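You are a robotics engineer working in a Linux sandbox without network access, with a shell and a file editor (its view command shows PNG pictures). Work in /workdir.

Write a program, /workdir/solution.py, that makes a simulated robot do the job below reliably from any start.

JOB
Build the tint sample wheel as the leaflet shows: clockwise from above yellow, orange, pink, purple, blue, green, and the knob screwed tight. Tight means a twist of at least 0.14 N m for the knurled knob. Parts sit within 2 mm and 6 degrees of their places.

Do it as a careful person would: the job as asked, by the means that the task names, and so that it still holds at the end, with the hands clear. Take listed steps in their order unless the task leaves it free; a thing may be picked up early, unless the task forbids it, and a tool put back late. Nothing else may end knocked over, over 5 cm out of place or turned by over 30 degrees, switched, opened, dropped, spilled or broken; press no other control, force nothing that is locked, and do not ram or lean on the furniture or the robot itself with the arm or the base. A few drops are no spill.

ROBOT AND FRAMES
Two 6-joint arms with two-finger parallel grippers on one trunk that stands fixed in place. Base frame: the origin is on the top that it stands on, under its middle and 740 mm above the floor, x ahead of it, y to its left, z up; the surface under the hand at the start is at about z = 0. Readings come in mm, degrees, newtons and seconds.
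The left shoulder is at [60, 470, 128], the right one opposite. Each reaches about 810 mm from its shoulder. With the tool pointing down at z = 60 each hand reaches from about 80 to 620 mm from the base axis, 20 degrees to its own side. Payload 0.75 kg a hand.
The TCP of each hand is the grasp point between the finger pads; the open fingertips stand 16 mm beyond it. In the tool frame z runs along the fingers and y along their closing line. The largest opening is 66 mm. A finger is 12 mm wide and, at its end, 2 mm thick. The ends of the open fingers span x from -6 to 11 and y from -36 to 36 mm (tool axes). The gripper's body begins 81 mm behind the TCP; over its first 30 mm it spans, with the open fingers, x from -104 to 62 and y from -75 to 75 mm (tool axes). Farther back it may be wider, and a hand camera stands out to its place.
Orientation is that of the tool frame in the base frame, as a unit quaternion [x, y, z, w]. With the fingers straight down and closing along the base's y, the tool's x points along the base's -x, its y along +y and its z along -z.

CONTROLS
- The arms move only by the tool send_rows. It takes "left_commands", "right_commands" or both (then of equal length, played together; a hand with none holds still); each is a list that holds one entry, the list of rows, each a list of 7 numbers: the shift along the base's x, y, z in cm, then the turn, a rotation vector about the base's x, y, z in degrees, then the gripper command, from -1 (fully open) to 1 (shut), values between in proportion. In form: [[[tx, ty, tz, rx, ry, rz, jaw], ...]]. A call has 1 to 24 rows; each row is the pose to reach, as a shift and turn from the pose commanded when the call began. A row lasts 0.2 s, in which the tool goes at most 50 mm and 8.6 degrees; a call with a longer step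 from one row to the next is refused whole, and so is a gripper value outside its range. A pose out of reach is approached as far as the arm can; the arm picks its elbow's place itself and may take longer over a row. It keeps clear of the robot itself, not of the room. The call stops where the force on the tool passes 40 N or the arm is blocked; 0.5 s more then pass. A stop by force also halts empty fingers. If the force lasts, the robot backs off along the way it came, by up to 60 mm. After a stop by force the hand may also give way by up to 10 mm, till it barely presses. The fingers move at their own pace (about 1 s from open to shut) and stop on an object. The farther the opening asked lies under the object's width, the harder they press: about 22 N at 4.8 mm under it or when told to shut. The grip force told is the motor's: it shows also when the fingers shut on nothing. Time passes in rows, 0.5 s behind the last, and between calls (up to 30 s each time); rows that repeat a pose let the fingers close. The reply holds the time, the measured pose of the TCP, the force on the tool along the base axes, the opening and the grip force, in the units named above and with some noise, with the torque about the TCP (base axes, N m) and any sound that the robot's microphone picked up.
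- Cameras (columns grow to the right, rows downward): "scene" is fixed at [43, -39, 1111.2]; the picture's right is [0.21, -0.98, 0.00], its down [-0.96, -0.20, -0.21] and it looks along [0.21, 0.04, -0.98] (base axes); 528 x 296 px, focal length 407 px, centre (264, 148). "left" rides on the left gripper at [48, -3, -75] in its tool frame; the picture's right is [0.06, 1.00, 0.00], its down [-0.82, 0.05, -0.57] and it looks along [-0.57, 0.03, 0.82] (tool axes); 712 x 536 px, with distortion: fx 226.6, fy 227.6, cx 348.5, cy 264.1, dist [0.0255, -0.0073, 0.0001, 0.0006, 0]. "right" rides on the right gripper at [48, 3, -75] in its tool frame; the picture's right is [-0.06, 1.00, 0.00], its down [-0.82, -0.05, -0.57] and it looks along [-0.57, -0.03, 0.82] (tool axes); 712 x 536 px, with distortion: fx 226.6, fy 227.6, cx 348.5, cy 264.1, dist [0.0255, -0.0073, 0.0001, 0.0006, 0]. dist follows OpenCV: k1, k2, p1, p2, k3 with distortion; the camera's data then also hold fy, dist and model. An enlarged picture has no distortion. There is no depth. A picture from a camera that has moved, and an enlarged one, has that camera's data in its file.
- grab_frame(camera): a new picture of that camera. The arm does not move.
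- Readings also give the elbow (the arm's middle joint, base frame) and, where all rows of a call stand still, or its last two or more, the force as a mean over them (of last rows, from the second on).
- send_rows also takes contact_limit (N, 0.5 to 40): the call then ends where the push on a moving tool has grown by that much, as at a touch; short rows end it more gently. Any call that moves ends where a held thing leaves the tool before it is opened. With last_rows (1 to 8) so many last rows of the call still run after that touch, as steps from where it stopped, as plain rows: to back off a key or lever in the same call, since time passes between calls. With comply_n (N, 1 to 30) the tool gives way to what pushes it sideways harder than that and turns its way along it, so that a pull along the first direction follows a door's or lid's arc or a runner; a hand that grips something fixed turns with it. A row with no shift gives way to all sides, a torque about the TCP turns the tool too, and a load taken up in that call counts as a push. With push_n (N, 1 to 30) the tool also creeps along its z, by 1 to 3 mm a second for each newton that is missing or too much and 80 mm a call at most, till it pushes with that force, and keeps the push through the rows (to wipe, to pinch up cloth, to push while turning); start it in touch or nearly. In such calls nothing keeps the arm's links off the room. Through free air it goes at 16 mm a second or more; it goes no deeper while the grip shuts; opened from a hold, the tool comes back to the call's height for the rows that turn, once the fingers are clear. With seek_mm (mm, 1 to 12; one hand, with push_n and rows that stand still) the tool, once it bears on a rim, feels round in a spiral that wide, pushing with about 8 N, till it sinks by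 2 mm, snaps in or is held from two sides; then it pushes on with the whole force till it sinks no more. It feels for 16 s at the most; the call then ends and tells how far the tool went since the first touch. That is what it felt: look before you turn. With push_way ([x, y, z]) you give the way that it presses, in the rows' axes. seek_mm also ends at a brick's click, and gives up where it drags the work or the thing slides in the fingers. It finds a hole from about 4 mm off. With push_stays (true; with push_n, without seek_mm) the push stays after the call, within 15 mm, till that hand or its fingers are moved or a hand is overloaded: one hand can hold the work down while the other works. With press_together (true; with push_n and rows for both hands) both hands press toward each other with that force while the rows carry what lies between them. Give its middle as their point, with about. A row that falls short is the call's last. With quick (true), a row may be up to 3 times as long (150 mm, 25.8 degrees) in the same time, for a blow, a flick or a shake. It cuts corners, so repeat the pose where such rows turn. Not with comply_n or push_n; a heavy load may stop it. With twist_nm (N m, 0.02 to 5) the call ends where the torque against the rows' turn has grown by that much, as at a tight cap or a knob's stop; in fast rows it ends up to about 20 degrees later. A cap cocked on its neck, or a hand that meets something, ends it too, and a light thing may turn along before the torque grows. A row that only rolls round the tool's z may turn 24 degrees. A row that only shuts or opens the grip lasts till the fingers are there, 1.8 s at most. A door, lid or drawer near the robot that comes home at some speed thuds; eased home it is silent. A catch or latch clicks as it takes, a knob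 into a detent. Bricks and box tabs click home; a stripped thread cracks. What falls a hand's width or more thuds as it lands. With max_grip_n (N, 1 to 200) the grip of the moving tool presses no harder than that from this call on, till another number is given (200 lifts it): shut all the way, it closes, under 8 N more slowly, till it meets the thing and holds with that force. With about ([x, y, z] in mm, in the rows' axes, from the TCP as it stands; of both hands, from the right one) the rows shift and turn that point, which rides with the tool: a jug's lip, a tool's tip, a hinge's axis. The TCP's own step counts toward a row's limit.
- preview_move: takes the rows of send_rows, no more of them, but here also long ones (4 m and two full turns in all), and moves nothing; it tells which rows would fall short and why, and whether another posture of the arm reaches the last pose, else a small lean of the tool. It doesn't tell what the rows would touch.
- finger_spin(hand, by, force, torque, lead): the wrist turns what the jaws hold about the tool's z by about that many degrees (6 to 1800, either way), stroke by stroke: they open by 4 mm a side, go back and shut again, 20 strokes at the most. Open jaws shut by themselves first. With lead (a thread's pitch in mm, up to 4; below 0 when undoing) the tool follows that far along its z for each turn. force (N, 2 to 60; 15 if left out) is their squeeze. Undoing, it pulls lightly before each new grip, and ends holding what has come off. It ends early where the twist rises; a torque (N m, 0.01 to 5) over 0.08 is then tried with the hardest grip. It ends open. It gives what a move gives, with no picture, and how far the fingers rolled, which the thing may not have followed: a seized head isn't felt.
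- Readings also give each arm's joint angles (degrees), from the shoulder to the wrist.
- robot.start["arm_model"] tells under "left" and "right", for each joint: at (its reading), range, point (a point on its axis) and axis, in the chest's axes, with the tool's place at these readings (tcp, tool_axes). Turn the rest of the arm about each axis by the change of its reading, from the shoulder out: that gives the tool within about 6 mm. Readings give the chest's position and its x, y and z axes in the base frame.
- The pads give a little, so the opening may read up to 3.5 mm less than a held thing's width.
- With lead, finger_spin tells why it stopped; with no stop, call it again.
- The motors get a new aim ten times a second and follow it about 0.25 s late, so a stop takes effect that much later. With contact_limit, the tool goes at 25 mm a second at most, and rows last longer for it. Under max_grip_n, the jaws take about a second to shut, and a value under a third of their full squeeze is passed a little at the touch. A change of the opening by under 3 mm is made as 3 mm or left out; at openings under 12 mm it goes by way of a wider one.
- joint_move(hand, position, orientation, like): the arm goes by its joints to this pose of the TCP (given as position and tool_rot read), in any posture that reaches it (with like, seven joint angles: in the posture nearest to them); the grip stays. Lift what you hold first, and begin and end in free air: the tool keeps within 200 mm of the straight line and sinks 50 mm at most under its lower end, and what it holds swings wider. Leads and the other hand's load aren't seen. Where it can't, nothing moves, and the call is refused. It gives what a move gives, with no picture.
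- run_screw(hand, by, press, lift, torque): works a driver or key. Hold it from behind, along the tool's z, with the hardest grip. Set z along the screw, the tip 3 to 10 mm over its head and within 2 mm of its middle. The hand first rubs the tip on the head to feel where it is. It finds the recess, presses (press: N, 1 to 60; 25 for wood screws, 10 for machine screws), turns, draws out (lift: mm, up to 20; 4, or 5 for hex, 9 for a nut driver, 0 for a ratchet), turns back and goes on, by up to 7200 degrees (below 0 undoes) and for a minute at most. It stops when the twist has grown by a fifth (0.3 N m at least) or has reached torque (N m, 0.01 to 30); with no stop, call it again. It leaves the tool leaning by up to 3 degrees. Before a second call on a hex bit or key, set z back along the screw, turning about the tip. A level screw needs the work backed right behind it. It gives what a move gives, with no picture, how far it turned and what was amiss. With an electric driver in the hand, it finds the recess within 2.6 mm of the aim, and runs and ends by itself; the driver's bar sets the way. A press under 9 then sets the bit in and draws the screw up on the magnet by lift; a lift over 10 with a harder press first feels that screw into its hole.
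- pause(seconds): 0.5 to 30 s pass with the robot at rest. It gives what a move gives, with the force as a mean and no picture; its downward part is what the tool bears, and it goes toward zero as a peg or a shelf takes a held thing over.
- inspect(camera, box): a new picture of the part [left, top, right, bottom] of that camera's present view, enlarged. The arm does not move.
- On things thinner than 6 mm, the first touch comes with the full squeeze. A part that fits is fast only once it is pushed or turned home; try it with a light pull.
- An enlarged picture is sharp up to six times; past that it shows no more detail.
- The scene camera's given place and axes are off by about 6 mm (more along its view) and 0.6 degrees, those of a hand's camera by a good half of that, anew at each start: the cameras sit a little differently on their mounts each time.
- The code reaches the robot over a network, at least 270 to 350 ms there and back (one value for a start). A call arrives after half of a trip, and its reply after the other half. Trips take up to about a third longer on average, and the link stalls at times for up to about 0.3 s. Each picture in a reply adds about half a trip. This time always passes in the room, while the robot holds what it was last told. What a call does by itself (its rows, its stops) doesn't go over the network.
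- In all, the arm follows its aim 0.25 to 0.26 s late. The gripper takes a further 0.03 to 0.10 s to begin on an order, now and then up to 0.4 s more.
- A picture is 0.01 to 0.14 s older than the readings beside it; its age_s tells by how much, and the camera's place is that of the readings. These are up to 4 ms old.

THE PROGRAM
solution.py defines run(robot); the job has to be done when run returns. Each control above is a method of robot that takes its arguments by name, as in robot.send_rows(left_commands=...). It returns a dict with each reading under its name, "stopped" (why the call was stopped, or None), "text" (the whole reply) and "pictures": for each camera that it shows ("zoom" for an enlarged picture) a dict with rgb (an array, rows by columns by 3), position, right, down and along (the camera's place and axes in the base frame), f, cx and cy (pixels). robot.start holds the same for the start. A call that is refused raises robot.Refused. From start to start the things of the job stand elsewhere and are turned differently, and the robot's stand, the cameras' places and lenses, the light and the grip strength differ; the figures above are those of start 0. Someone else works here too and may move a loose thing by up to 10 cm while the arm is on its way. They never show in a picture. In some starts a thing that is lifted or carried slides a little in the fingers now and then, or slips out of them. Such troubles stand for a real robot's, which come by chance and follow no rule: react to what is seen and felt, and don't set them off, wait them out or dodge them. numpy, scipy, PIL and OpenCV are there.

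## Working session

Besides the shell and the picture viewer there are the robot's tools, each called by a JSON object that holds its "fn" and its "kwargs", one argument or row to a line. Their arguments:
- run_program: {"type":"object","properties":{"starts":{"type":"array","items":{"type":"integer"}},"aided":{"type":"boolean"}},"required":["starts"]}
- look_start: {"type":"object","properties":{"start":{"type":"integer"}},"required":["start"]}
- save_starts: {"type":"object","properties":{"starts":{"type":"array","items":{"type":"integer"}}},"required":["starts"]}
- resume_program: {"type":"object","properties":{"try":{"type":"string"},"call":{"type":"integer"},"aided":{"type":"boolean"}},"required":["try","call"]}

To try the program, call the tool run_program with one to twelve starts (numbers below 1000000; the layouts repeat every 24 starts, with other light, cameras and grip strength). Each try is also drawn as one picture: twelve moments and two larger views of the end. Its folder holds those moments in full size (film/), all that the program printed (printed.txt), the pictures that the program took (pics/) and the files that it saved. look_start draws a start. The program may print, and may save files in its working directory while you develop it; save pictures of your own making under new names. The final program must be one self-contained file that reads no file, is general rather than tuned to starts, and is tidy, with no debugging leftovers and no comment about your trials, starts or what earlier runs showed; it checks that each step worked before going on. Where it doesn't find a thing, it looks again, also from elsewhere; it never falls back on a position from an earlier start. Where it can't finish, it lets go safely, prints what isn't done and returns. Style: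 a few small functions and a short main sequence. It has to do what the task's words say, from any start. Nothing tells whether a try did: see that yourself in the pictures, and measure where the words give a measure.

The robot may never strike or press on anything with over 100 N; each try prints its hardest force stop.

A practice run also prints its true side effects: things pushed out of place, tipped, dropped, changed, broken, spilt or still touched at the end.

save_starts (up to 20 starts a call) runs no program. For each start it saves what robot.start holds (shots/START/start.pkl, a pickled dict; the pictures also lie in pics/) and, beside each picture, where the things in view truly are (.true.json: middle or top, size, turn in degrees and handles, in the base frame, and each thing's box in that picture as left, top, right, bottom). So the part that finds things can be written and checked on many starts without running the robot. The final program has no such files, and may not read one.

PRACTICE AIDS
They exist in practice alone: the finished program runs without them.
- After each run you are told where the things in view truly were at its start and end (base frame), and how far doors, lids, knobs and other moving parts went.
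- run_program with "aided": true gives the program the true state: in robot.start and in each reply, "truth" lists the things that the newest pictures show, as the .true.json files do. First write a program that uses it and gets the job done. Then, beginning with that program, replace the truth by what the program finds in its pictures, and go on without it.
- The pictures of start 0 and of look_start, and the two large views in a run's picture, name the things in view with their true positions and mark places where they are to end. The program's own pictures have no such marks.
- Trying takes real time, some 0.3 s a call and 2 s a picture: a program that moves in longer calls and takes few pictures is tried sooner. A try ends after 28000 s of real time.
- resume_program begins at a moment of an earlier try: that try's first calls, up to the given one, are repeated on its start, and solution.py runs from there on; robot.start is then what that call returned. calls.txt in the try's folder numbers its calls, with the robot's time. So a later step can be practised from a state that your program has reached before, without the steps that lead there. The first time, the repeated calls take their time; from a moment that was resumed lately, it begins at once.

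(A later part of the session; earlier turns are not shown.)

```bash
cd /workdir && cat src/a_geometry.py src/b_parts.py src/c_view.py
```

```text
"""Builds the tint sample wheel: sleeve, wheel, six lenses, keeper, washer and knob, in the leaflet's order.

Each arm first calibrates itself on the foot. Each part is then found by fitting its outline to hand-camera
pictures, picked up, measured in the fingers, lowered into its place and checked there by another look.
At the end the knob is screwed down until the wrist feels that it is tight.
"""
import itertools
import re

import cv2
import numpy as np
from numpy.linalg import inv
from scipy.optimize import least_squares
from scipy.spatial.transform import Rotation

UP = np.array([0.0, 0.0, 1.0])
CHANCE = np.random.default_rng(0)  # varies the choices, so that a second attempt differs from the first


class Trouble(Exception):
    """A step did not work out."""


# ---------------------------------------------------------------- geometry
# A pose is a 4 x 4 matrix; lengths are in mm and angles in degrees.

def frame(shift=(0, 0, 0), turn=(0, 0, 0)):
    pose = np.eye(4)
    pose[:3, :3] = cv2.Rodrigues(np.radians(np.asarray(turn, float)))[0]
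    pose[:3, 3] = shift
    return pose


def from_axes(origin, axes):
    return frame(origin, Rotation.from_matrix(np.transpose(axes)).as_rotvec(degrees=True))


def gap(start, end):
    """Shift and turn from one pose to another, along the base axes."""
    turn = cv2.Rodrigues(end[:3, :3] @ start[:3, :3].T)[0].ravel()
    return np.concatenate([end[:3, 3] - start[:3, 3], np.degrees(turn)])


def moved(pose, shift=(0, 0, 0), turn=(0, 0, 0)):
    """The pose shifted along the base axes and turned about its own origin."""
    return at(frame(turn=turn) @ pose, pose[:3, 3] + shift)


def at(pose, point):
    pose = pose.copy()
    pose[:3, 3] = point
    return pose


def apply(pose, points):
    return np.asarray(points, float) @ pose[:3, :3].T + pose[:3, 3]


def norm(vectors):
    return np.linalg.norm(vectors, axis=-1)


def angle(a, b):
    return np.degrees(np.arctan2(norm(np.cross(a, b)), np.dot(a, b)))


def swing(a, b):
    """The shortest turn that takes direction a to direction b."""
    axis = np.cross(a, b)
    return axis / max(norm(axis), 1e-9) * angle(a, b)


def compass(degrees):
    rad = np.radians(degrees)
    return np.stack([np.cos(rad), np.sin(rad), 0 * rad], -1)


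def bearing(vector):
    return np.degrees(np.arctan2(vector[1], vector[0]))


def pointing(point, yaw, lean=0):
    """Fingers down at a point, the camera looking towards yaw, the fingers leaning that way."""
    return frame(point, (0, 0, yaw)) @ frame(turn=(0, 180 - lean, 0))


# ---------------------------------------------------------------- the parts

class Part:
    """A round part: a stack of cylinders (radius, from, to) along z, its underside at z = 0.

    It is gripped by its top cylinder, the fingertips reaching down to z = floor. On the stand its
    underside is at the height seat. It is either grey, of some shade, or coloured, of some hue.
    pose is where it was last seen; grasps are those tried on it.
    """

    def __init__(self, name, tiers, bore, floor=None, seat=None, shade=None, hue=None, holes=()):
        self.name, self.tiers, self.floor, self.seat = name, tiers, floor, seat
        self.shade, self.hue, self.holes = shade, hue, holes
        self.radius = max(tier[0] for tier in tiers)
        self.width, self.height = 2 * tiers[-1][0], tiers[-1][2]
        self.rims = [(0, 0, z, r) for r, *ends in tiers for z in ends] + list(holes)
        self.rims += [(0, 0, z, bore) for z in (tiers[0][1], self.height) if bore]
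        self.pose, self.grasps = None, []

    def middle(self, pose=None):
        return apply(self.pose if pose is None else pose, [0, 0, min(self.height / 2, 11)])

    def lowest(self, pose):
        """The height of its lowest point."""
        return min(apply(pose, rim[:3])[2] - rim[3] * norm(pose[:2, 2]) for rim in self.rims)

    def covers(self, eye, points):
        """Which points the part hides from the eye; all in the part's frame."""
        ray = eye - points
        rise = np.where(abs(ray[:, 2]) < 1e-6, 1e-6, ray[:, 2])
        nearest = -(points[:, :2] * ray[:, :2]).sum(1) / ((ray[:, :2] ** 2).sum(1) + 1e-9)
        hidden = np.zeros(len(points), bool)
        for radius, low, high in self.tiers:
            ends = (np.array([[low + 0.03], [high - 0.03]]) - points[:, 2]) / rise
            enter, leave = np.maximum(ends.min(0), 0), np.minimum(ends.max(0), 1)
            closest = points + ray * np.clip(nearest, enter, leave)[:, None]
            hidden |= (enter < leave) & (norm(closest[:, :2]) < radius - 0.03)
        return hidden

    def outline(self, eye):
        """Points on the edges seen from the eye, and the edges' directions there."""
        points, ways = [], []
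        for *centre, radius in self.rims:
            around = np.linspace(0, 360, int(12 + 2.5 * radius), endpoint=False)
            points.append(centre + radius * compass(around))
            ways.append(compass(around + 90))
        for radius, low, high in self.tiers:
            if norm(eye[:2]) > 2 * radius:
                spread = np.degrees(np.arccos(radius / norm(eye[:2])))
                heights = np.arange(low + 2, high - 1, 2.5 * norm(eye) / norm(eye[:2]))
                for side in (-spread, spread):
                    points.append(radius * compass(bearing(eye) + side) + heights[:, None] * UP)
                    ways.append(np.tile(UP, (len(heights), 1)))
        points, ways = np.vstack(points), np.vstack(ways)
        seen = ~self.covers(eye, points)
        return points[seen], ways[seen]


class Stand:
    """The foot together with the parts that sit on it, turned as the wheel is. home is where it was first seen."""

    def __init__(self):
        self.places, self.pose, self.home = {FOOT: np.zeros(3)}, None, None

    @property
    def holes(self):
        return WHEEL in self.places

    def covers(self, eye, points, but=None):
        hidden = np.zeros(len(points), bool)
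        for part, place in self.places.items():
            if part is not but:
                hidden |= part.covers(eye - place, points - place)
        return hidden

    def outline(self, eye):
        found = []
        for part, place in self.places.items():
            points, ways = part.outline(eye - place)
            seen = ~self.covers(eye, points + place, but=part)
            found.append((points[seen] + place, ways[seen]))
        return map(np.vstack, zip(*found))


class Fingertips:
    """The edges at the ends of the open fingers, in the tool's frame."""
    holes = ()
    EDGES = np.array([[(-2, 33.2, 15.5), (8, 33.2, 15.5)], [(-2, 33.2, 15.5), (-4.2, 33.2, 8)],
                      [(7.9, 34.7, 15.8), (11, 38.3, 3)]])

    def outline(self, eye):
        starts, ends = np.vstack([self.EDGES, self.EDGES * [1, -1, 1]]).swapaxes(0, 1)
        return np.linspace(starts, ends, 12)[1:-1].reshape(-1, 3), np.tile(ends - starts, (10, 1))


POST_TOP = 90
HOLES = 64 * compass(np.arange(0, -360, -60))  # clockwise from above
FOOT = Part("foot", [(55, 0, 10), (4, 14, 88)], 0, seat=0, shade=0.35)
SLEEVE = Part("spacer sleeve", [(11.9, 0, 22)], 5.4, floor=7, seat=14, shade=0.3)
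WHEEL = Part("lens wheel", [(91.9, 0.9, 5), (14.9, 5, 17.7)], 4.3, floor=7, seat=36, shade=1.0,
             holes=[(x, y, 5, 18.9) for x, y, _ in HOLES])
LENSES = [Part(colour + " lens", [(17.1, 0, 6), (21.25, 6, 17)], 15.3, floor=7.3, seat=36.4, hue=hue)
          for colour, hue in dict(yellow=46, orange=20, pink=349, purple=272, blue=218, green=125).items()]
KEEPER = Part("keeper disc", [(47.75, 0.2, 3.1), (13, 3.1, 15.9)], 4.4, floor=5.5, seat=54, shade=0.35)
WASHER = Part("nylon washer", [(10.95, 0.2, 4.9)], 5.25, floor=0.8, seat=70, shade=1.0)
KNOB = Part("knurled knob", [(8.5, 0, 5), (13.75, 5, 15)], 4.3, floor=5, seat=82.4, shade=0.6)  # before it is turned
PARTS = [FOOT, SLEEVE, WHEEL, *LENSES, KEEPER, WASHER, KNOB]
STAND = Stand()


# ---------------------------------------------------------------- pictures

class View:
    """An enlarged hand-camera picture, with the camera's pose in the room and the joint angles behind that pose.

    screen tests which points the fingers hide; hiding lists the things that may hide others.
    """

    def __init__(self, picture, pose, screen, hiding, joints):
        self.pose, self.screen, self.hiding, self.joints = pose, screen, hiding, joints
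        self.rgb, self.focal = picture["rgb"], picture["f"]
        self.centre = np.array([picture["cx"], picture["cy"]]) - 0.5
        self.size = np.array(self.rgb.shape[1::-1])
        self.tone = cv2.GaussianBlur(np.sqrt(self.rgb.astype(np.float32) * 255 + 2000), (0, 0), 1.0)

    def pixels(self, points):
        local = apply(inv(self.pose), points)
        return self.focal * local[..., :2] / np.maximum(local[..., 2:], 1) + self.centre

    def scale(self, point):
        """Pixels to the millimetre at a point."""
        return self.focal / norm(point - self.pose[:3, 3])

    def shows(self, points):
        pixels = self.pixels(points)
        seen = ((pixels > 3) & (pixels < self.size - 4)).all(-1)
        for thing in self.hiding:
            eye, local = (apply(inv(thing.pose), each) for each in (self.pose[:3, 3], points.reshape(-1, 3)))
            seen &= ~thing.covers(eye, local).reshape(seen.shape)
        return seen & ~self.screen(points) if self.screen else seen

    def outline(self, part, pose):
        """The part's visible edge points (its own frame) and their normals in the picture."""
        points, ways = part.outline(apply(inv(pose), self.pose[:3, 3]))
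        cells = np.rint(self.pixels(apply(pose, points)) / self.scale(pose[:3, 3]) / 1.5) @ [1, 10000]
        seen = np.unique(cells, return_index=True)[1]  # a rim seen edge-on counts no more than any other line
        seen = np.sort(seen[self.shows(apply(pose, points[seen]))])
        points, ways = points[seen], ways[seen]
        along = self.pixels(apply(pose, points + 0.01 * ways)) - self.pixels(apply(pose, points))
        return points, along[:, ::-1] * [1, -1] / (norm(along)[:, None] + 1e-12)

    def edges(self, pixels, normals, reach):
        """The best edge within reach of each pixel along its normal, and that edge's strength."""
        steps = np.arange(-np.ceil(reach) - 2, np.ceil(reach) + 2.1, 0.5)
        tones = sample(self.tone, pixels[:, None] + normals[:, None] * steps[:, None])
        slope = norm(tones[:, 2:] - tones[:, :-2])
        before, here, after = slope[:, :-2], slope[:, 1:-1], slope[:, 2:]
        merit = here ** 0.7 * ((here >= before) & (here > after)) * np.exp(-(steps[2:-2] / reach) ** 2)
        rows, best = np.arange(len(pixels)), merit.argmax(1)
        a, b, c = before[rows, best], here[rows, best], after[rows, best]
        offset = steps[2:-2][best] + np.clip(0.25 * (a - c) / np.minimum(a - 2 * b + c, -1e-6), -0.5, 0.5)
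        return pixels + normals * offset[:, None], b * (merit[rows, best] > 0)


def sample(image, pixels):
    pixels = pixels.astype(np.float32)
    return cv2.remap(image, pixels[..., 0], pixels[..., 1], cv2.INTER_LINEAR, borderMode=cv2.BORDER_REPLICATE)


def edge_field(view, shrink):
    """How near each pixel of the shrunken picture is to an edge, in one layer for each of eight directions."""
    dx, dy = (cv2.Sobel(view.tone, cv2.CV_32F, *way) / 8 for way in ((1, 0), (0, 1)))
    doubled = np.dstack([(dx * dx - dy * dy).sum(2), (2 * dx * dy).sum(2)])
    doubled /= (dx * dx + dy * dy).sum(2)[..., None] + 16
    layers = [cv2.resize(np.maximum(doubled @ way, 0) ** 2, None, fx=shrink, fy=shrink, interpolation=cv2.INTER_AREA)
              for way in np.float32(compass(np.arange(0, 360, 45))[:, :2])]
    return np.sqrt(cv2.GaussianBlur(np.dstack(layers), (0, 0), 0.8))


def sweep(view, part, guesses, reach):
    """Slide each guessed pose sideways within reach; give the best matches, best first."""
    step = max(1.0, reach / 16)
    shrink = min(1.0, 1.2 / step / view.scale(guesses[0][:3, 3]))
    field = np.pad(edge_field(view, shrink), ((1, 1), (1, 1), (0, 0)))
    grid = np.mgrid[-reach:reach + 0.1:step, -reach:reach + 0.1:step, 0:1].reshape(3, -1).T
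    matches = []
    for guess in guesses:
        points, normals = (each[::2] for each in view.outline(part, guess))
        if len(points) > 10:
            pixels = (view.pixels(apply(guess, points) + grid[:, None]) + 0.5) * shrink + 1
            column, row = np.clip(pixels, 0, np.array(field.shape[1::-1]) - 1).astype(int).T
            layer = np.rint(bearing(normals.T) / 22.5).astype(int) % 8
            score = field[row, column, layer[:, None]].sum(0) / len(points) ** 0.5
            matches.append((score.max(), moved(guess, grid[score.argmax()])))
    return [pose for _, pose in sorted(matches, key=lambda match: -match[0])]


def refine(view, part, pose, firm=0.05):
    """Fit the part's edges to the picture. Gives the pose, its support (the share of edges found) and those edges.

    firm tells how strongly the pose's freedoms (three shifts, three turns) keep to the first guess.
    """
    guess, scale = pose, view.scale(pose[:3, 3])
    firm = np.ones(6) * firm + [0, 0, 0, 0, 0, 0 if part.holes else 1000]
    coarse = [9, 9, 7, 5, 4] if part is WHEEL else []  # a small tilt moves the wheel's rim a long way
    for reach in coarse + [3, 2.5, 1.8, 1.2, 0.8, 0.5, 0.4]:
        reach = max(2.0, reach * scale)
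        points, normals = view.outline(part, pose)
        if len(points) < 20:
            return pose, 0.0, None
        found, strength = view.edges(view.pixels(apply(pose, points)), normals, reach)
        weight = strength ** 2 / (strength ** 2 + 25)
        for _ in range(3):
            nudged = [pose] + [pose @ frame(*step.reshape(2, 3)) for step in 0.01 * np.eye(6)]
            misses = np.array([((view.pixels(apply(p, points)) - found) * normals).sum(1) for p in nudged])
            trust = weight / np.sqrt(1 + (3 * misses[0] / reach) ** 2)
            system = np.vstack([(misses[1:] - misses[0]).T * 100 * trust[:, None], np.diag(firm)])
            strayed = gap(np.eye(4), inv(guess) @ pose)
            change = np.linalg.lstsq(system, -np.r_[misses[0] * trust, firm * strayed], rcond=None)[0]
            pose = pose @ frame(change[:3], change[3:])
    good = (abs(misses[0]) < max(0.9, 0.27 * scale)) & (strength > 2.5)
    return pose, good.mean(), (points[good], normals[good], found[good])


def locate(view, part, guesses, reach, test=lambda pose: True, firm=0.05):
    """The best fit of the part near any of the guessed poses, of those that pass the test."""
    fits = [refine(view, part, pose, firm) for pose in sweep(view, part, guesses, reach)[:7]]
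    fits = [fit for fit in fits if fit[2] and test(fit[0])]
    return max(fits, key=lambda fit: fit[1] * len(fit[2][0]) ** 0.5, default=(None, 0.0, None))


def clutter_map(view, part=None):
    """Marks the pixels near sharp edges or of another tint than the ground, other than those of the part."""
    dx, dy = (cv2.Sobel(view.tone, cv2.CV_32F, *way) / 8 for way in ((1, 0), (0, 1)))
    tint = view.tone / view.tone.sum(2, keepdims=True)
    own, ground = np.zeros(tint.shape[:2], np.uint8), np.ones(tint.shape[:2], np.uint8)
    if part:
        hull = cv2.convexHull(np.int32(view.pixels(apply(part.pose, view.outline(part, part.pose)[0]))))
        margin = np.ones((int(3 * view.scale(part.middle())),) * 2)
        own = cv2.dilate(cv2.fillConvexPoly(own, hull, 1), margin)
        ground = cv2.dilate(own, margin, iterations=3) - own
    strange = norm(cv2.blur(tint, (7, 7)) - np.median(tint[ground > 0], axis=0)) > 0.02
    marks = np.maximum(np.hypot(norm(dx), norm(dy)) > 4, 0.3 * strange) * (1 - own)
    return cv2.dilate(np.float32(marks), np.ones((9, 9)))
```

```bash
cd /workdir && cat src/d_arm.py src/e_calibrate.py src/f_plan.py
```

```text
# ---------------------------------------------------------------- the arms

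JOINTS = [0, 1, 3, 4, 5, 6]  # of the seven angles read, those that move
SLACK = np.array([0.3, 0.6, 0.3, 0.2, 0.15, 0.3])  # how far friction keeps each joint behind its aim


class Arm:
    """An arm with its hand and camera. Its poses are the readings put right by self.errors."""

    def __init__(self, robot, hand):
        self.robot, self.hand, self.side = robot, hand, 1 if hand == "left" else -1
        model, chest = robot.start["arm_model"][hand], np.array(robot.start["chest position"])
        self.zero, self.limits, self.axes, self.pivots = (
            np.array(model[key], float)[JOINTS] for key in ("at", "range", "axis", "point"))
        self.axes /= norm(self.axes)[:, None]
        self.pivots += chest
        self.shoulder = self.pivots[1]
        self.home = from_axes(model["tcp"] + chest, model["tool_axes"])
        self.errors = np.zeros(15)  # of the six joints, the camera's mount (6) and the base (height, two tilts)
        self.shift = np.zeros(3)  # makes both arms agree on where the foot is
        self.lag, self.jaw, self.overviews = np.zeros(6), -1.0, []
        self.held, self.load = None, None  # the part in the fingers, and its pose in the tool's frame
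        self.lean = 20 if hand == "left" else 0  # of the hand while it calibrates
        self.read(robot.start)
        self.aim = self.chain(self.joints)[0]  # the commanded pose
        self.lens = robot.start["pictures"][hand]
        self.mount = inv(self.chain(self.joints)[0]) @ camera_pose(self.lens)

    def read(self, reply):
        """Take over a reply's readings; the tool's position sharpens the rounded joint angles."""
        joints = np.array(reply[self.hand + "_joint angles"])[JOINTS]
        pose, slope = self.chain(joints)
        self.joints = joints + np.linalg.pinv(slope[:3]) @ (reply[self.hand + "_position"] - pose[:3, 3])
        self.width = reply[self.hand + "_width"]
        return reply

    def chain(self, joints):
        """The pose that the motors would report at these joint angles, and its Jacobian."""
        pose, axes, pivots = np.eye(4), [], []
        for axis, pivot, turn in zip(self.axes, self.pivots, joints - self.zero):
            axes.append(pose[:3, :3] @ axis)
            pivots.append(apply(pose, pivot))
            link = frame(turn=axis * turn)
            pose = pose @ at(link, pivot - apply(link, pivot))
        pose = pose @ self.home
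        return pose, np.hstack([np.radians(np.cross(axes, pose[:3, 3] - pivots)), axes]).T

    def elbow_room(self, joints):
        """How much farther the elbow may swing outwards, where a wall may stand."""
        first, second = (frame(turn=turn) for turn in self.axes[:2] * (joints - self.zero)[:2, None])
        return 75 - self.side * apply(first @ second, self.pivots[2] - self.shoulder)[1]

    def solve(self, goal, joints):
        """The joint angles, near the given ones, at which the motors would report a pose."""
        for _ in range(25):
            pose, slope = self.chain(joints)
            miss = gap(pose, goal)
            if abs(miss).max() < 0.005:
                break
            change = np.linalg.solve(slope.T @ slope + 0.002 * np.eye(6), slope.T @ miss)
            joints = joints + change / max(1, abs(change).max() / 25)
        return joints

    @property
    def base(self):
        place = self.shoulder + self.shift + self.errors[12] * UP
        return frame(place, [*self.errors[13:15], 0]) @ frame(-self.shoulder)

    @property
    def eye(self):
        """The camera's pose in the tool's frame."""
        return moved(self.mount, self.errors[6:9], self.errors[9:12])

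    @property
    def tool(self):
        return self.tool_at(self.joints)

    def tool_at(self, joints):
        return self.base @ self.chain(joints + self.errors[:6])[0]

    def joints_for(self, pose, near=None):
        """Joint angles for a pose, elbow up and wrist bent down unless others are near; None if out of reach."""
        goal = inv(self.base) @ pose
        if near is None:
            way = bearing(apply(pose, [0, 0, -200]) - self.shoulder)
            roll = (bearing(pose[:3, 1]) - 90 - way + 180) % 360 - 180
            near = np.array([-self.side * way, 0, 95, 0, 80, self.side * roll])
        joints = self.solve(goal, near + self.errors[:6])
        if abs(gap(self.chain(joints)[0], goal)).max() < 0.05:
            return joints - self.errors[:6]

    def reaches(self, pose):
        joints = self.joints_for(pose)
        return joints is not None and joints[2] > 25

    def commands(self, steps):
        rows = [[*(step[:3] / 10).tolist(), *step[3:].tolist(), self.jaw] for step in steps]
        return {self.hand + "_commands": [rows]}

    def allows(self, first, second):
        """Ask the robot whether the arm can go from one pose to another without meeting its own body."""
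        path = [*np.linspace(self.joints, self.joints_for(first), 6)[1:], self.joints_for(second)]
        steps = [gap(self.chain(self.joints)[0], self.chain(joints)[0]) for joints in path]
        verdict = self.robot.preview_move(**self.commands(steps))["text"]
        return not re.search(r"short: row [\d, ]*[56]", verdict)  # rows 5 and 6 are the two poses

    def send(self, steps):
        """Send shifts and turns from the commanded pose, and keep track of that pose."""
        reply = self.read(self.robot.send_rows(**self.commands(steps)))
        if reply["stopped"]:
            self.aim, self.lag = self.chain(self.joints)[0], np.zeros(6)
            raise Trouble(reply["stopped"])
        self.aim = moved(self.aim, steps[-1][:3], steps[-1][3:])
        return reply

    def take_aim(self):
        """Command the present pose outright, so that the commanded pose is known exactly."""
        self.aim = self.chain(self.joints)[0]
        self.read(self.robot.joint_move(
            hand=self.hand, position=self.aim[:3, 3].tolist(), like=np.insert(self.joints, 2, 0).tolist(),
            orientation=Rotation.from_matrix(self.aim[:3, :3]).as_quat().tolist()))

    def roll(self, to, sink=0):
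        """Turn the last joint to a clockwise angle, sinking meanwhile; give the torque with which it ends."""
        turn = to + self.side * self.joints[5]
        legs = int(abs(turn) / 170) + 1
        shares = np.linspace(0, 1 / legs, int(abs(turn) / legs / 18) + 2)[1:]
        for _ in range(legs):
            reply = self.send(np.outer(shares, np.r_[-sink * UP, turn * self.aim[:3, 2]]))
        return -self.aim[:3, 2] @ reply[self.hand + "_moment"]

    def follow(self, path):
        """Move through a list of joint angles, making up for the friction where a joint turns back."""
        start, first, lag = self.chain(self.joints + self.lag)[0], self.joints, self.lag
        rows = []
        for before, joints in zip([first, *path], path):
            way = np.sign(joints - before) * (abs(joints - before) > 0.004)
            lag = np.where(way != 0, way * np.maximum(way * lag, 0.5 * SLACK), lag)
            rows.append(gap(start, self.chain(joints + lag)[0]))
        self.send(rows)
        slid = (abs(self.joints - first) > 0.15) & (np.sign(self.joints - first) == np.sign(lag))
        self.lag = np.where(slid, np.sign(lag) * SLACK, np.clip(lag + path[-1] - self.joints, -SLACK, SLACK))

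    def route(self, pose, pace):
        """Joint angles along a straight line to the pose, easing in and out."""
        start, first, last = self.tool, self.joints, self.joints_for(pose)
        if last is None:
            raise Trouble("a pose is out of reach")
        length = max(norm(gap(start, pose)[:3]) / pace, abs(last - first).max() / 6, norm(gap(start, pose)[3:]) / 6)
        for count in range(int(1.4 * length) + 1, 200, 3):
            path = []
            for share in 0.5 - 0.5 * np.cos(np.linspace(0, np.pi, count + 1)[1:]):
                blend = first + share * (last - first)
                joints = self.joints_for(at(self.tool_at(blend), start[:3, 3] + share * gap(start, pose)[:3]), blend)
                path.append(blend if joints is None else joints)
            poses = [start] + [self.tool_at(joints) for joints in path]
            if all(norm(step[:3]) < 38 and norm(step[3:]) < 6.5 for step in map(gap, poses, poses[1:])):
                return path
        raise Trouble("there is no smooth way to a pose")

    def go(self, pose, pace=35):
        path = self.route(pose, pace)
        if min(map(self.elbow_room, path)) < min(0, self.elbow_room(self.joints) - 2):
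            raise Trouble("there is no room for the elbow")
        for leg in np.array_split(path + path[-1:], len(path) // 22 + 1):
            self.follow(leg)

    def bend(self, joints, tip, point):
        """Joint angles that bring a tip of the tool to a point without the two stickiest joints."""
        slope = np.linalg.pinv(self.chain(joints)[1][:3, 2:5], 0.03)
        for _ in range(4):
            joints = joints + np.r_[0, 0, slope @ (point - apply(self.tool_at(joints), tip)), 0]
        return joints

    def nudge(self, tip, point):
        change = self.bend(self.joints, tip, point) - self.joints
        self.follow(self.joints + np.outer([0.5, 1, 1], change / max(1, norm(change) / 8)))

    def centre(self, tip, point):
        """Bring a tip of the tool to a point close by."""
        for tried in range(14):
            miss = apply(self.tool, tip) - point
            if norm(miss * [1, 1, 0.3]) < 0.5 + 0.04 * tried:
                break
            self.nudge(tip, point)

    def lower(self, goal, tip, height):
        """Come down the last bit of height in steps that keep a tip in line; give the height left over."""
        point, pressed = apply(goal, tip), []
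        self.go(self.tool_at(self.bend(self.joints_for(goal), tip, point + height * UP)))
        for _ in range(14):
            *aside, left = apply(self.tool, tip) - point
            if left < 0.7 or len(pressed) == 4:
                break
            step = min(left, 1.5 if pressed or norm(aside) > 0.9 else 3)
            self.nudge(tip, point + (left - step) * UP)
            sunk = left - (apply(self.tool, tip) - point)[2]
            pressed = pressed + [step] if sunk < 0.4 else []
        return (apply(self.tool, tip) - point)[2]

    def open_to(self, width):
        self.jaw = float(np.clip(1 - width / 33, -1, 1))
        self.follow([self.joints] * 2)

    def look(self, point, radius, *hiding):
        """An enlarged picture of what lies within a radius of a point, behind the things that hide some of it."""
        local = apply(inv(self.tool @ self.eye), point + radius * np.vstack([np.eye(3), -np.eye(3)]) * [1, 1, 0.5])
        size = np.array(self.lens["rgb"].shape[1::-1])
        pixels = self.lens["f"] * local[:, :2] / np.maximum(local[:, 2:], 20) + [self.lens["cx"], self.lens["cy"]]
        half = np.minimum(max((np.ptp(pixels, axis=0) / size).max() * 1.1, 1 / 6), 1) * size / 2
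        middle = np.clip((pixels.min(0) + pixels.max(0)) / 2, half, size - half)
        box = [int(value) for value in (*(middle - half), *(middle + half))]
        picture = self.robot.inspect(camera=self.hand, box=box)["pictures"]["zoom"]
        joints = self.solve(camera_pose(picture) @ inv(self.mount), self.joints)
        return View(picture, self.tool_at(joints) @ self.eye, self.screen(), hiding, joints)

    def screen(self):
        """A test for points that the fingers hide from the camera as the hand stands now."""
        into_tool, eye, half = inv(self.tool), self.eye[:3, 3], self.width / 2

        def hidden(points):
            ray = apply(into_tool, points) - eye
            share = (np.sign(ray[..., 1]) * half - eye[1]) / (ray[..., 1] + 1e-9)
            x, back = eye[0] + share * ray[..., 0], 17 - eye[2] - share * ray[..., 2]
            return (share < 1) & (back > 0) & (x < 10 + 0.42 * back) & (x > -4 - 0.3 * back)
        return hidden


def camera_pose(picture):
    return from_axes(picture["position"], [picture["right"], picture["down"], picture["along"]])


# ---------------------------------------------------------------- calibration

# The views of the foot: distance, shift to the side, and the hand's lean, roll and spin.
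SURVEY = [(250, 0, 0, 0, 0), (210, 45, 0, 0, 0), (210, 0, 0, 0, 60), (210, 0, 0, 15, 0), (210, 0, 20, 0, 0),
          (210, -45, 0, 0, 0), (210, 0, 0, -15, 0), (210, 0, 0, 0, -60), (210, 0, 0, 0, 0)]
USUAL_ERRORS = np.r_[0.01, [2] * 5, [4] * 3, [0.5] * 3, 3, 0.6, 0.6]  # the size to expect of each of Arm.errors


def vantage(point, distance, turned):
    """The tool pose, turned like the given one, that shows a point clear of the fingers."""
    return at(turned, point - turned[:3, :3] @ [48 - 0.1 * distance, 0, distance - 75])


def adjust(arm, sightings, fingers, foot):
    """Fit the arm's errors and the foot's place to all edges seen so far; give the place and the mean miss."""
    spread = np.r_[USUAL_ERRORS, 30, 30]

    def misses(values):
        arm.errors, result = values[:15], []
        for view, (points, normals, found) in sightings + fingers:
            tool = arm.tool_at(view.joints)
            view.pose = tool @ arm.eye
            points = points + foot + [*values[15:], 0] if len(result) < len(sightings) else apply(tool, points)
            result.append(((view.pixels(points) - found) * normals).sum(1) / view.scale(points[0]))
        return np.concatenate(result)

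    values = least_squares(lambda values: np.r_[misses(values) / 0.3, 2 * values / spread], np.r_[arm.errors, 0, 0],
                           loss="soft_l1", x_scale=spread, ftol=1e-4).x
    return foot + [*values[15:], 0], abs(misses(values)).mean()


def survey(arm, foot, distance, aside, lean, roll, spin):
    """Go to one of the views of the foot, leaning more if it is out of reach."""
    way = bearing(foot - arm.shoulder)
    for more in range(0, 31, 5):
        turned = pointing(foot, way, arm.lean + lean + more) @ frame(turn=(roll, 0, 0)) @ frame(turn=(0, 0, spin))
        pose = vantage(foot + aside * compass(way + 90), distance, turned)
        if arm.reaches(pose):
            break
    arm.go(pose)


def calibrate(arm, foot):
    """Work out the arm's errors from pictures of the foot and of its own fingertips; give the foot's place."""
    sightings = []
    for tried, station in enumerate(SURVEY):
        survey(arm, foot, *station)
        doubt = 12 if len(sightings) > 2 else 40
        view = arm.look(foot, 55 + doubt)
        guesses = [frame(foot + height * UP) for height in np.arange(-doubt / 2, doubt / 2 + 1, 3)]
        _, support, edges = locate(view, FOOT, guesses, doubt)
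        if support > 0.6:
            sightings.append((view, edges))
            foot, _ = adjust(arm, sightings, [], foot)
        if tried - len(sightings) >= 2 or norm(arm.errors / USUAL_ERRORS) > 14:
            raise Trouble("this is not the foot")
    view = arm.look(apply(arm.tool, [0, 0, 10]), 48)
    view.screen = None
    _, support, edges = refine(view, Fingertips(), arm.tool, firm=[0.05] * 3 + [3] * 3)
    foot, miss = adjust(arm, sightings, [(view, edges)] if support > 0.5 else [], foot)
    if miss > 0.35 or norm(arm.errors / USUAL_ERRORS) > 9:
        raise Trouble("the pictures of the foot disagree")
    return foot
# ---------------------------------------------------------------- choosing poses

CROSSING = 140  # the height at which a hand carries a part clear of the post
BODY = np.array([(-104, -75, -135), (62, 75, -81)])  # the gripper's body, from corner to corner
HULL = [*itertools.product(*BODY.T), *itertools.product((-45, 45), (-45, 45), [-230])]


def room_around(pose):
    """The distances of the hand from the table, the stand, the side walls and the leaflet."""
    hull = apply(pose, HULL)
    x, y, z = (hull - STAND.home).T
    post = apply(inv(pose) @ STAND.pose, POST_TOP * UP)
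    return np.r_[z - 20 - 30 * (norm((hull - STAND.pose[:3, 3])[:, :2]) < 130), 595 - abs(hull[:, 1]),
                 np.maximum(160 + 0.36 * z - x, abs(y + 40) - 260), norm(post - np.clip(post, *BODY)) - 12]


def crowding(arm, joints):
    """How far the hand comes into the zones round the camera's mast and the arm's own base."""
    pose = arm.chain(joints)[0]
    mast = [80, 125, 80] - norm(apply(pose, [(0, 0, 0), (-30, 0, -96), (0, 0, -200)])[:, :2])
    base = 180 - norm(apply(pose, [(0, 23, -48), (0, -23, -48)]) - [*arm.shoulder[:2], 33])
    return max(0, *mast, *base)


def strain(arm, pose):
    """How near a pose comes to the joints' limits and to the room: 0 if easy, over 100 if hardly to be used."""
    joints = arm.joints_for(pose)
    if joints is None:
        return np.inf
    margins = np.r_[joints - arm.limits[:, 0], arm.limits[:, 1] - joints, 2 * (joints[[2, 4]] - [20, 8]),
                    arm.elbow_room(joints) - 8, room_around(pose)]
    return 100 * np.exp(-margins.min() / 6) + 2 * crowding(arm, joints) + 2 * ((joints[[3, 5]] / 90) ** 2).sum()


def outward(arm, pose):
    """The shift away from the shoulder that lets the hand rise without the elbow swinging back."""
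    offset = (apply(pose, [0, 0, -200]) - arm.shoulder) * [1, 1, 0]
    return offset * max(0, 270 / norm(offset) - 1)


def above(arm, pose):
    """The pose lifted clear of what lies around it."""
    return moved(pose, max(0, (75 if outward(arm, pose).any() else CROSSING) - pose[2, 3]) * UP)


def effort(arm, pose):
    return strain(arm, pose) + strain(arm, above(arm, pose))


def easiest(arm, poses, extra=0):
    """Of the poses that the arm can take, the one with the least effort and extra cost."""
    efforts = np.array([effort(arm, pose) for pose in poses])
    for index in [index for index in np.argsort(efforts + extra) if efforts[index] < 200][:80]:
        if arm.allows(above(arm, poses[index]), poses[index]):
            return poses[index]
    raise Trouble("there is no room for the hand")


def travel(arm, pose):
    """Up, out, across, in and down."""
    start, end = (moved(each, outward(arm, each) + max(0, CROSSING - each[2, 3]) * UP) for each in (arm.tool, pose))
    for stop in (above(arm, arm.tool), start, end, above(arm, pose), pose):
        if abs(gap(arm.tool, stop)).max() > 8:
            arm.go(stop)


def park(arm):
    travel(arm, pointing((335, 440 * arm.side, 250), 0))


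def view_from_above(arm, point, distance, radius, *hiding):
    """Go where a point is seen a little from the side, and take a picture."""
    way = bearing(point - arm.shoulder)
    turns = list(itertools.product(range(-140, 141, 35), (20, 10, 0)))
    poses = [vantage(point, distance, pointing(point, way + yaw, lean)) for yaw, lean in turns]
    travel(arm, easiest(arm, poses, [abs(lean - 20) + 6 * CHANCE.random() for _, lean in turns]))
    return arm.look(point, radius, *hiding)
```

```bash
cd /workdir && cat src/g_search.py src/h_handle.py src/h_knob.py src/i_main.py; cat dev/drop.py
```

```text
# ---------------------------------------------------------------- finding the parts

STATIONS = [[(300, 420), (290, 240), (270, 70)],
            [(380, 470), (350, 310), (230, 170), (330, 120)]]  # x, and y towards the arm's own side


def likeness(part, rgb):
    """How well colours suit a part, from 0 to 1."""
    hue, saturation, value = np.moveaxis(cv2.cvtColor(np.float32(rgb) / 255, cv2.COLOR_RGB2HSV), -1, 0)
    vivid = saturation * (value + 0.25)
    if part.hue is not None:
        return np.exp(-(((hue - part.hue + 180) % 360 - 180) / 18) ** 2) * np.clip(vivid / 0.45, 0, 1) ** 2
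    return np.exp(-(vivid / 0.27) ** 2 - ((value - part.shade) / 0.35) ** 2)


def resting(points):
    """The points at about the height at which a loose part would be seen there."""
    on_wheel = STAND.holes and norm((points - STAND.pose[:3, 3])[..., :2]) < WHEEL.radius
    return points * [1, 1, 0] + np.where(on_wheel, 58, 20)[..., None] * UP


def candidates(view, part):
    """Places in an overview with a closed contour of the part's size and colour, and their scores."""
    step = max(1.0, part.radius / 25)
    grid = resting(np.moveaxis(np.mgrid[20:620:step, -600:600:step, 0:1], 0, -1)[:, :, 0])
    seen, pixels = view.shows(grid), view.pixels(grid)
    dy, dx = (cv2.Sobel(sample(view.tone, pixels), cv2.CV_32F, *way) / 8 for way in ((1, 0), (0, 1)))
    size, rims = int(1.25 * part.radius / step) + 1, []
    for x, y, _ in compass(np.arange(0, 360, 22.5)):
        across, along = norm(dx * x + dy * y), norm(dy * x - dx * y)
        edge = np.where(seen, np.maximum(across - along, 0) / (across + 6), 0.2).astype(np.float32)
        ends = np.rint(size + np.outer([0.8, 1.2], [y, x]) * part.radius / step).astype(int)
        spoke = cv2.line(np.zeros((2 * size + 1,) * 2, np.uint8), *ends.tolist(), 1)
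        rims.append(cv2.dilate(edge, spoke, borderType=cv2.BORDER_REPLICATE))
    colour = cv2.blur(likeness(part, sample(view.rgb, pixels)) * seen, (int(1.3 * size),) * 2)
    score = np.sort(rims, axis=0)[1:10].mean(0) * colour * seen
    peaks = (score == cv2.dilate(score, np.ones((2 * size,) * 2))) & (score > 0.02)
    return list(zip(score[peaks], grid[peaks]))


def overview(arm, x, y):
    point = np.array([x, y * arm.side, 0.0])
    travel(arm, vantage(point, 350, pointing(point, -90 * arm.side)))
    return arm.look(point, 180, *[STAND] * (STAND.pose is not None))


def leads(arm, part):
    """Places to look for a part: where it was last, then what old and ever newer overviews suggest."""
    if part.pose is not None:
        yield part.middle()
    for stations in [None] * bool(arm.overviews) + STATIONS:
        if stations:
            arm.overviews = [overview(arm, x, y) for x, y in stations]
        found = sorted((each for view in arm.overviews for each in candidates(view, part)), key=lambda each: -each[0])
        tried = []
        for score, spot in found:
            if score > 0.4 * found[0][0] and all(norm(spot - other) > 25 for other in tried):
                tried.append(spot)
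                yield spot
                if len(tried) == (4 if stations else 2):
                    break


def postures(part, spot):
    """The ways in which a part may be resting at a spot."""
    tilts = [(0, 0), (180, 0)] + [(tilt, way) for tilt in (12, 24, 36) for way in range(0, 360, 30)]
    tilts += [(90, way) for way in range(0, 360, 12)] * (part.radius < 25)
    turns = [frame(turn=tilt * compass(way)) @ frame(turn=(0, 0, yaw))
             for tilt, way in tilts for yaw in (range(0, 60, 10) if part.holes else [0])]
    on_stand = int(norm((spot - STAND.pose[:3, 3])[:2]) < 95)
    flat, tilted = [0, 9, 18] + [36, 44, 54, 70] * on_stand, [0, 12] + [44] * on_stand  # the heights it may rest at
    return [at(turn, (spot - part.middle(turn)) * [1, 1, 0] + (level - part.lowest(turn)) * UP)
            for turn in turns for level in (flat if abs(turn[2, 2]) > 0.99 else tilted)]


def looks_right(view, part, pose):
    """Whether the part at this pose would have its own colour rather than that of a lens."""
    ring = np.linspace(0.45, 0.9, 6)[:, None, None] * part.width / 2 * compass(np.arange(0, 360, 15))
    colours = sample(view.rgb, view.pixels(apply(pose, ring + np.mean(part.tiers[-1][1:]) * UP)))
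    rivals = [likeness(lens, colours).mean() for lens in LENSES if lens is not part]
    return likeness(part, colours).mean() > max(0.1, *rivals)


def examine(arm, part, spot):
    """Take a close look at a spot; give the picture, the part's best pose in it and the support for that."""
    highest = POST_TOP + 5 if norm((spot - STAND.pose[:3, 3])[:2]) < 110 else 26
    try:
        view = view_from_above(arm, spot, 165 + part.radius, part.radius + 30, STAND)
    except Trouble:
        return None, None, 0
    return view, *locate(view, part, postures(part, spot), 24,
                         lambda pose: -5 < part.lowest(pose) < highest and looks_right(view, part, pose))[:2]


def find(arm, part):
    """Search for a part and measure its pose; give the picture that shows it."""
    for spot in leads(arm, part):
        for _ in range(3):
            view, pose, support = examine(arm, part, spot)
            if support > (0.7 if part.radius < 15 else 0.6):
                part.pose = pose
                return view
            if support < 0.45:
                break
            spot = part.middle(pose)
    raise Trouble("it was not found")


def sight_stand(view, reach):
    """Measure the stand anew, if the picture shows it."""
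    yaws = range(-24, 25, 6) if STAND.holes else [0]
    pose, support, edges = locate(view, STAND, [STAND.pose @ frame(turn=(0, 0, yaw)) for yaw in yaws], reach,
                                  lambda pose: abs(pose[2, 3]) < 3.5 and pose[2, 2] > 0.998, [0.05] * 3 + [1, 1, 0.05])
    if support < 0.4 or len(edges[0]) < 60:
        return False
    STAND.pose = pose
    return True


def find_stand(arm):
    """Look for the stand ever farther from where it was; a fallen part may hide it."""
    for reach in (20, 60, 110):
        if sight_stand(view_from_above(arm, apply(STAND.pose, 30 * UP), 240 + reach, 95 + reach), reach):
            break


def prepare(arm):
    """Find the foot and calibrate the arm on it."""
    for spot in leads(arm, FOOT):
        try:
            foot = calibrate(arm, spot * [1, 1, 0])
        except Trouble:
            arm.errors = np.zeros(15)
            continue
        if STAND.pose is None:
            FOOT.pose, STAND.home = frame(foot), foot
        if norm(STAND.home - foot) < 25:
            arm.shift = STAND.home - foot
        STAND.pose = frame(foot + arm.shift)
        for view in arm.overviews:
            view.pose = arm.tool_at(view.joints) @ arm.eye
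        return
    raise Trouble("the foot was not found")
# ---------------------------------------------------------------- handling the parts

PAD = np.array([2.5, 0, 11])  # the middle of the pads that comes to bear, in the tool's frame
YAWS = range(0, 360, 15)


def place_of(part):
    """Where a part belongs, in the stand's frame."""
    return part.seat * UP + (HOLES[LENSES.index(part)] if part in LENSES else 0)


def ends(part):
    """The part's pose with x along its slope; also end over end, where that makes no difference."""
    if part.holes:
        return [part.pose]
    axis = part.pose[:3, 2]
    poses = [(part.pose[:3, 3], axis), (apply(part.pose, part.height * UP), -axis)][:3 - len(part.tiers)]
    return [frame(origin, swing(UP, axis) * (np.radians(angle(UP, axis)) * part.radius > 1.5))
            @ frame(turn=(0, 0, bearing(axis))) for origin, axis in poses]


def grip(part, yaw, lean):
    """The tool's pose in the frame of a part that it holds."""
    turned = pointing((0, 0, 0), yaw, lean)
    pad = abs(compass(lean)) @ [5, 5.5, 0]
    return at(turned, (part.floor + pad if abs(lean) <= 90 else part.height - 1 - pad) * UP - apply(turned, PAD))


def seatings(part, load):
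    """The tool poses that would put a part, held like this, in its place."""
    return [frame(apply(STAND.pose, place_of(part)), (0, 0, yaw)) @ inv(load) for yaw in YAWS]


def placing_effort(arm, part, load):
    slant = angle(load[:3, 2], -UP)
    if slant > 35:
        return np.inf
    return min(effort(arm, pose) for pose in seatings(part, load)[::2]) + 0.1 * slant


def plan_grasp(arm, part, view, opening):
    """The grasp that best keeps the fingers off other things and lets the hand go on to the stand."""
    clutter, poses, costs = clutter_map(view, part), [], []
    prints = np.mgrid[-6:12, part.width / 2 + 2:opening / 2 + 6, 16:17].reshape(3, -1).T
    prints = np.array([prints, prints * [1, -1, 1]])
    for lean in (0, 10, -10, 20, -20, 30, -50, 65, 90, -90, 148):
        onward = min(placing_effort(arm, part, inv(grip(part, 0, lean))), 60 + (lean / 7) ** 2)
        for end, yaw in itertools.product(ends(part), YAWS):
            pose = end @ grip(part, yaw, lean)
            tips = apply(pose, [(3, opening / 2, 16), (3, -opening / 2, 16)])
            if pose[2, 2] < -0.69 and tips[:, 2].min() > part.lowest(part.pose) - 1:
                crowded = sample(clutter, view.pixels(apply(pose, prints))).mean()
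                tried = sum(np.exp(-(norm(gap(old, pose)) / 25) ** 2) for old in part.grasps)
                poses.append(pose)
                costs.append(onward + 300 * pose[2, 1] ** 2 + 200 * crowded + 25 * tried + 3 * CHANCE.random())
    if not poses:
        raise Trouble("there is no way to grip it")
    return easiest(arm, poses, costs)


def pick(arm, part, view):
    opening = min(66, part.width + 18)
    goal = plan_grasp(arm, part, view, opening)
    part.grasps.append(goal)
    arm.open_to(opening)
    travel(arm, moved(goal, 40 * UP))
    view = arm.look(part.middle(), part.radius + 12, STAND)
    pose, support, _ = locate(view, part, [part.pose], 8, firm=[0.05] * 3 + [3, 3, 0.05])
    if support < 0.55 or norm(part.middle(pose) - part.middle()) > 14:
        raise Trouble("it is no longer where it was")
    goal, part.pose = moved(goal, part.middle(pose) - part.middle()), pose
    if arm.lower(goal, PAD, 12) > 3:
        raise Trouble("the fingers met something")
    arm.open_to(0)
    if not -4.5 < arm.width - part.width < 2.5:
        raise Trouble("the fingers did not close on it")
    arm.held, arm.load = part, inv(arm.tool) @ min(ends(part), key=lambda end: end[:3, 2] @ goal[:3, 2])
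    arm.go(above(arm, arm.tool), pace=20)


def measure_load(arm, part):
    """See how the part sits in the fingers."""
    if arm.width < part.width / 2:
        raise Trouble("it slipped from the fingers")
    view = arm.look(part.middle(arm.tool @ arm.load), part.radius + 8)
    guesses = [arm.tool @ frame(PAD + slide * UP, (0, tilt, 0)) @ frame(-PAD) @ arm.load
               for tilt in range(-20, 21, 10) for slide in (-3, 0, 3, 6)]
    part.pose, support, _ = locate(view, part, guesses, 6)
    if support < 0.5:
        raise Trouble("it cannot be made out in the fingers")
    arm.load = inv(arm.tool) @ part.pose


def release(arm, part):
    part.pose, arm.held = arm.tool @ arm.load, None
    arm.open_to(part.width + 10)
    arm.go(above(arm, arm.tool), pace=20)


def set_down(arm, part):
    """Stand the part on a free spot between the robot and the stand; lay it there, if it can't be turned upright."""
    stand = STAND.pose[:3, 3] * [1, 1, 0]
    spots = stand + 165 * compass(180 - arm.side * np.arange(-10, 51, 10))
    view = view_from_above(arm, spots[3], 260, 140)
    room = np.mgrid[-1:1:15j, -1:1:15j, 0:1].reshape(3, -1).T * (part.radius + 25)
    crowded = sample(clutter_map(view), view.pixels(spots[:, None] + room)).mean(1)
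    closing = frame(turn=(0, 0, bearing(inv(arm.load)[:3, 1]) - 90))
    poses, costs = [part.grasps[-1]], [400]  # failing all else, it goes back where it was taken
    for index, tilt, yaw in itertools.product(crowded.argsort()[:3], [*range(-24, 25, 8), 96, -96], YAWS):
        turned = frame(turn=(0, 0, yaw)) @ frame(turn=(0, tilt, 0)) @ inv(closing)
        poses.append(at(turned, spots[index] - part.lowest(turned) * UP) @ inv(arm.load))
        costs.append(abs(tilt) + 300 * (crowded[index] - crowded.min()) + 20 * CHANCE.random())
    goal = easiest(arm, poses, costs)
    travel(arm, moved(goal, 30 * UP))
    if arm.lower(goal, arm.load[:3, 3], 14) > 15:
        raise Trouble("it cannot be set down there")
    release(arm, part)


def insert(arm, part):
    """Line the part up over its hole or the post and lower it in. Gives the tool's pose with the part seated."""
    mouth, depth = (part.seat + 5, 3.8) if part in LENSES else (POST_TOP, 6)
    for _ in range(4):
        travel(arm, moved(easiest(arm, seatings(part, arm.load)), (mouth + 24 - part.seat) * UP))
        measure_load(arm, part)
        if placing_effort(arm, part, arm.load) > 150:
            raise Trouble("it has turned in the fingers")
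        view = arm.look(apply(STAND.pose, 30 * UP), 100 if STAND.holes else 65, part)
        if not sight_stand(view, 8) and part is not WHEEL:
            raise Trouble("the stand is no longer where it was")
        level = moved(part.pose, turn=swing(part.pose[:3, 2], STAND.pose[:3, 2]))
        entry, seat = (at(level, apply(STAND.pose, place_of(part) + rise * UP)) @ inv(arm.load)
                       for rise in (mouth - depth - part.seat, 0))
        if arm.lower(entry, arm.load[:3, 3], depth + 7) < depth - 2:
            return seat
    raise Trouble("it does not go in")


def put_in_place(arm, part):
    seat = insert(arm, part)
    if part not in (*LENSES, KNOB):
        arm.go(seat, pace=10)
    release(arm, part)
    STAND.places[part] = place_of(part)
    if part is WHEEL:
        turn = bearing((inv(STAND.pose) @ part.pose)[:3, 0])
        STAND.pose = STAND.pose @ frame(turn=(0, 0, (turn + 30) % 60 - 30))


def is_seated(arm, part):
    """Look, twice if in doubt, whether a part that was put on the stand sits where it belongs."""
    for _ in range(2 if part in STAND.places else 0):
        STAND.places[part] = place_of(part)
        found = sight_stand(view_from_above(arm, apply(STAND.pose, 35 * UP), 225, 100 if STAND.holes else 65), 10)
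        seat = STAND.pose @ frame(STAND.places.pop(part))
        view = arm.look(part.middle(seat), part.radius + 10, STAND)
        pose, support, _ = locate(view, part, [seat], 3, lambda pose: looks_right(view, part, pose))
        if found and support > 0.5 and norm(part.middle(pose) - part.middle(seat)) < 2.2 \
                and np.radians(angle(pose[:3, 2], seat[:3, 2])) * part.radius < 1.6:
            STAND.places[part] = place_of(part)
            return True
    return False


def fit(arm, part):
    """Fetch a part and put it on, until it is seen to sit in its place. Tells whether it had to be touched."""
    for turn in range(6):
        if is_seated(arm, part):
            return turn > 0
        pick(arm, part, find(arm, part))
        if placing_effort(arm, part, arm.load) < 120:
            put_in_place(arm, part)
        else:
            measure_load(arm, part)
            set_down(arm, part)
    raise Trouble("it does not stay in its place")
# ---------------------------------------------------------------- screwing the knob down

TIGHT = 0.14  # N m
PITCH = 1.25
SCREWED_DOWN = 74.6  # the height of the knob's underside when it bears on the washer
STROKE = 160  # the wrist turns from -STROKE to STROKE
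PINCH = 8 * UP  # where the middle of the knurled rim is held, in the tool's frame
RIM = 10 * UP  # that middle, in the knob's frame


def sight_knob(arm, reach):
    """Measure the knob on the post; give how far it still has to go down."""
    guesses = [frame([*STAND.pose[:2, 3], height]) for height in np.linspace(SCREWED_DOWN, KNOB.seat, 5)]
    pose, support, _ = locate(arm.look(apply(guesses[2], RIM), KNOB.radius + 4 + reach), KNOB, guesses, reach)
    if support < 0.6:
        raise Trouble("it cannot be made out on the post")
    KNOB.pose, STAND.pose = pose, at(STAND.pose, [*pose[:2, 3], STAND.pose[2, 3]])
    return pose[2, 3] - SCREWED_DOWN


def take_hold(arm):
    arm.centre(PINCH, apply(KNOB.pose, RIM))
    arm.open_to(0)
    if abs(arm.width - KNOB.width) > 3:
        raise Trouble("the fingers did not close on it")


def quick_stroke(arm):
    take_hold(arm)
    arm.roll(STROKE, sink=PITCH)


def feeling_stroke(arm):
    """Turn in small steps till the knob resists firmly or the fingers slip; give the twist that it bore."""
    angles = np.arange(5 - STROKE, STROKE + 1, 5)
    friction = np.mean([arm.roll(each) for each in angles[:8]])
    take_hold(arm)
    twists = [0, 0]
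    for each in angles[8:]:
        twists.append(arm.roll(each, sink=PITCH * 5 / 360) - friction)
        means = np.convolve(twists, np.ones(3) / 3, "valid")
        if means[-1] > 1.7 * TIGHT or (means[:-6] > 0.75 * TIGHT).any():
            break
    return means.max()


def screw_down(arm, knob):
    """Screw the knob down stroke by stroke, until it is felt to be tight and seen to be down."""
    STAND.places.pop(knob, None)
    upright = pointing((0, 0, 0), bearing(STAND.pose[:3, 3] - arm.shoulder))
    travel(arm, at(upright, apply(STAND.pose, 145 * UP)))
    arm.open_to(52)
    arm.take_aim()
    sight_knob(arm, 16)
    arm.lower(at(upright, apply(knob.pose, RIM) - apply(upright, PINCH)), PINCH, 14)
    twists = []
    for _ in range(16):
        arm.open_to(52)
        arm.roll(-STROKE)
        to_go = sight_knob(arm, 7)
        if to_go < 1.3 and sum(twist for twist in twists if twist > TIGHT) > 1.5 * TIGHT:  # once amply, or twice
            STAND.places[knob] = SCREWED_DOWN * UP
            return arm.go(above(arm, arm.tool), pace=20)
        if to_go > 2:
            quick_stroke(arm)
        else:
            twists.append(feeling_stroke(arm))
    raise Trouble("it does not get tight")
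# ---------------------------------------------------------------- the job

def back_off(arm):
    """Put down whatever the hand holds, and raise it."""
    if arm.held and arm.width > 8:
        set_down(arm, arm.held)
    elif arm.held:
        arm.held.pose = frame(resting(arm.tool[:3, 3]) - arm.held.middle(np.eye(4)))
        arm.held, arm.overviews = None, []
    if arm.jaw > 0.9:
        arm.open_to(arm.width + 16)
    travel(arm, above(arm, arm.tool))


def carry_out(step, part, arm, other):
    """Do a step, starting afresh after each mishap; the other arm gets a turn, too."""
    for attempt, (worker, idler) in enumerate([(arm, other)] * 4 + [(other, arm), (arm, other)] * 2):
        try:
            if attempt:
                back_off(idler)
                back_off(worker)
            park(idler)
            if attempt:
                find_stand(worker)
            return step(worker, part) or attempt > 0
        except (Trouble, arm.robot.Refused) as trouble:
            print(f"{part.name}: {trouble}")
    raise Trouble(f"the {part.name} could not be fitted")


def build(left, right):
    park(left)
    prepare(right)
    park(right)
    prepare(left)
    for part in (SLEEVE, WHEEL):
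        carry_out(fit, part, left, right)
    for _ in range(4):
        if not any([carry_out(fit, lens, right, left) for lens in LENSES]):
            break
    else:
        raise Trouble("the lenses do not stay in their holes")
    for part in (KEEPER, WASHER, KNOB):
        carry_out(fit, part, right, left)
    carry_out(screw_down, KNOB, right, left)
    park(right)


def run(robot):
    left, right = Arm(robot, "left"), Arm(robot, "right")
    try:
        build(left, right)
    except (Trouble, robot.Refused) as trouble:
        missing = [part.name for part in PARTS if part not in STAND.places]
        print(f"Stopped: {trouble}. Not fitted: {', '.join(missing)}.")
        for arm in (left, right):
            try:
                back_off(arm)
            except (Trouble, robot.Refused):
                arm.open_to(66)
DICE=None;PLAN={}
_follow2=Arm.follow
def follow2(s,path):
    global DICE
    if DICE is None: DICE=np.random.default_rng(int(abs(s.zero).sum()*1000+abs(s.mount).sum()*1000))
    if s.held and TAG[-1] in('pick','insert') and not TIP[0]:
        n=s.held.name
        if n not in PLAN: PLAN[n]=int(DICE.integers(0,3)) if DICE.random()<0.7 else -1
        PLAN[n]-=1
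        if PLAN[n]==-1:
            k=int(DICE.integers(1,len(path)+1))
            _follow2(s,path[:k])
            log('   DROP',n,'at',s.tool[:3,3]);print('injected drop',n,s.tool[:3,3].round())
            s.jaw=float(np.clip(1-(s.width+6)/33,-1,1));_follow2(s,[s.joints])
            s.jaw=1.0;_follow2(s,[s.joints]*2)
            raise Trouble('injected')
    return _follow2(s,path)
Arm.follow=follow2
```

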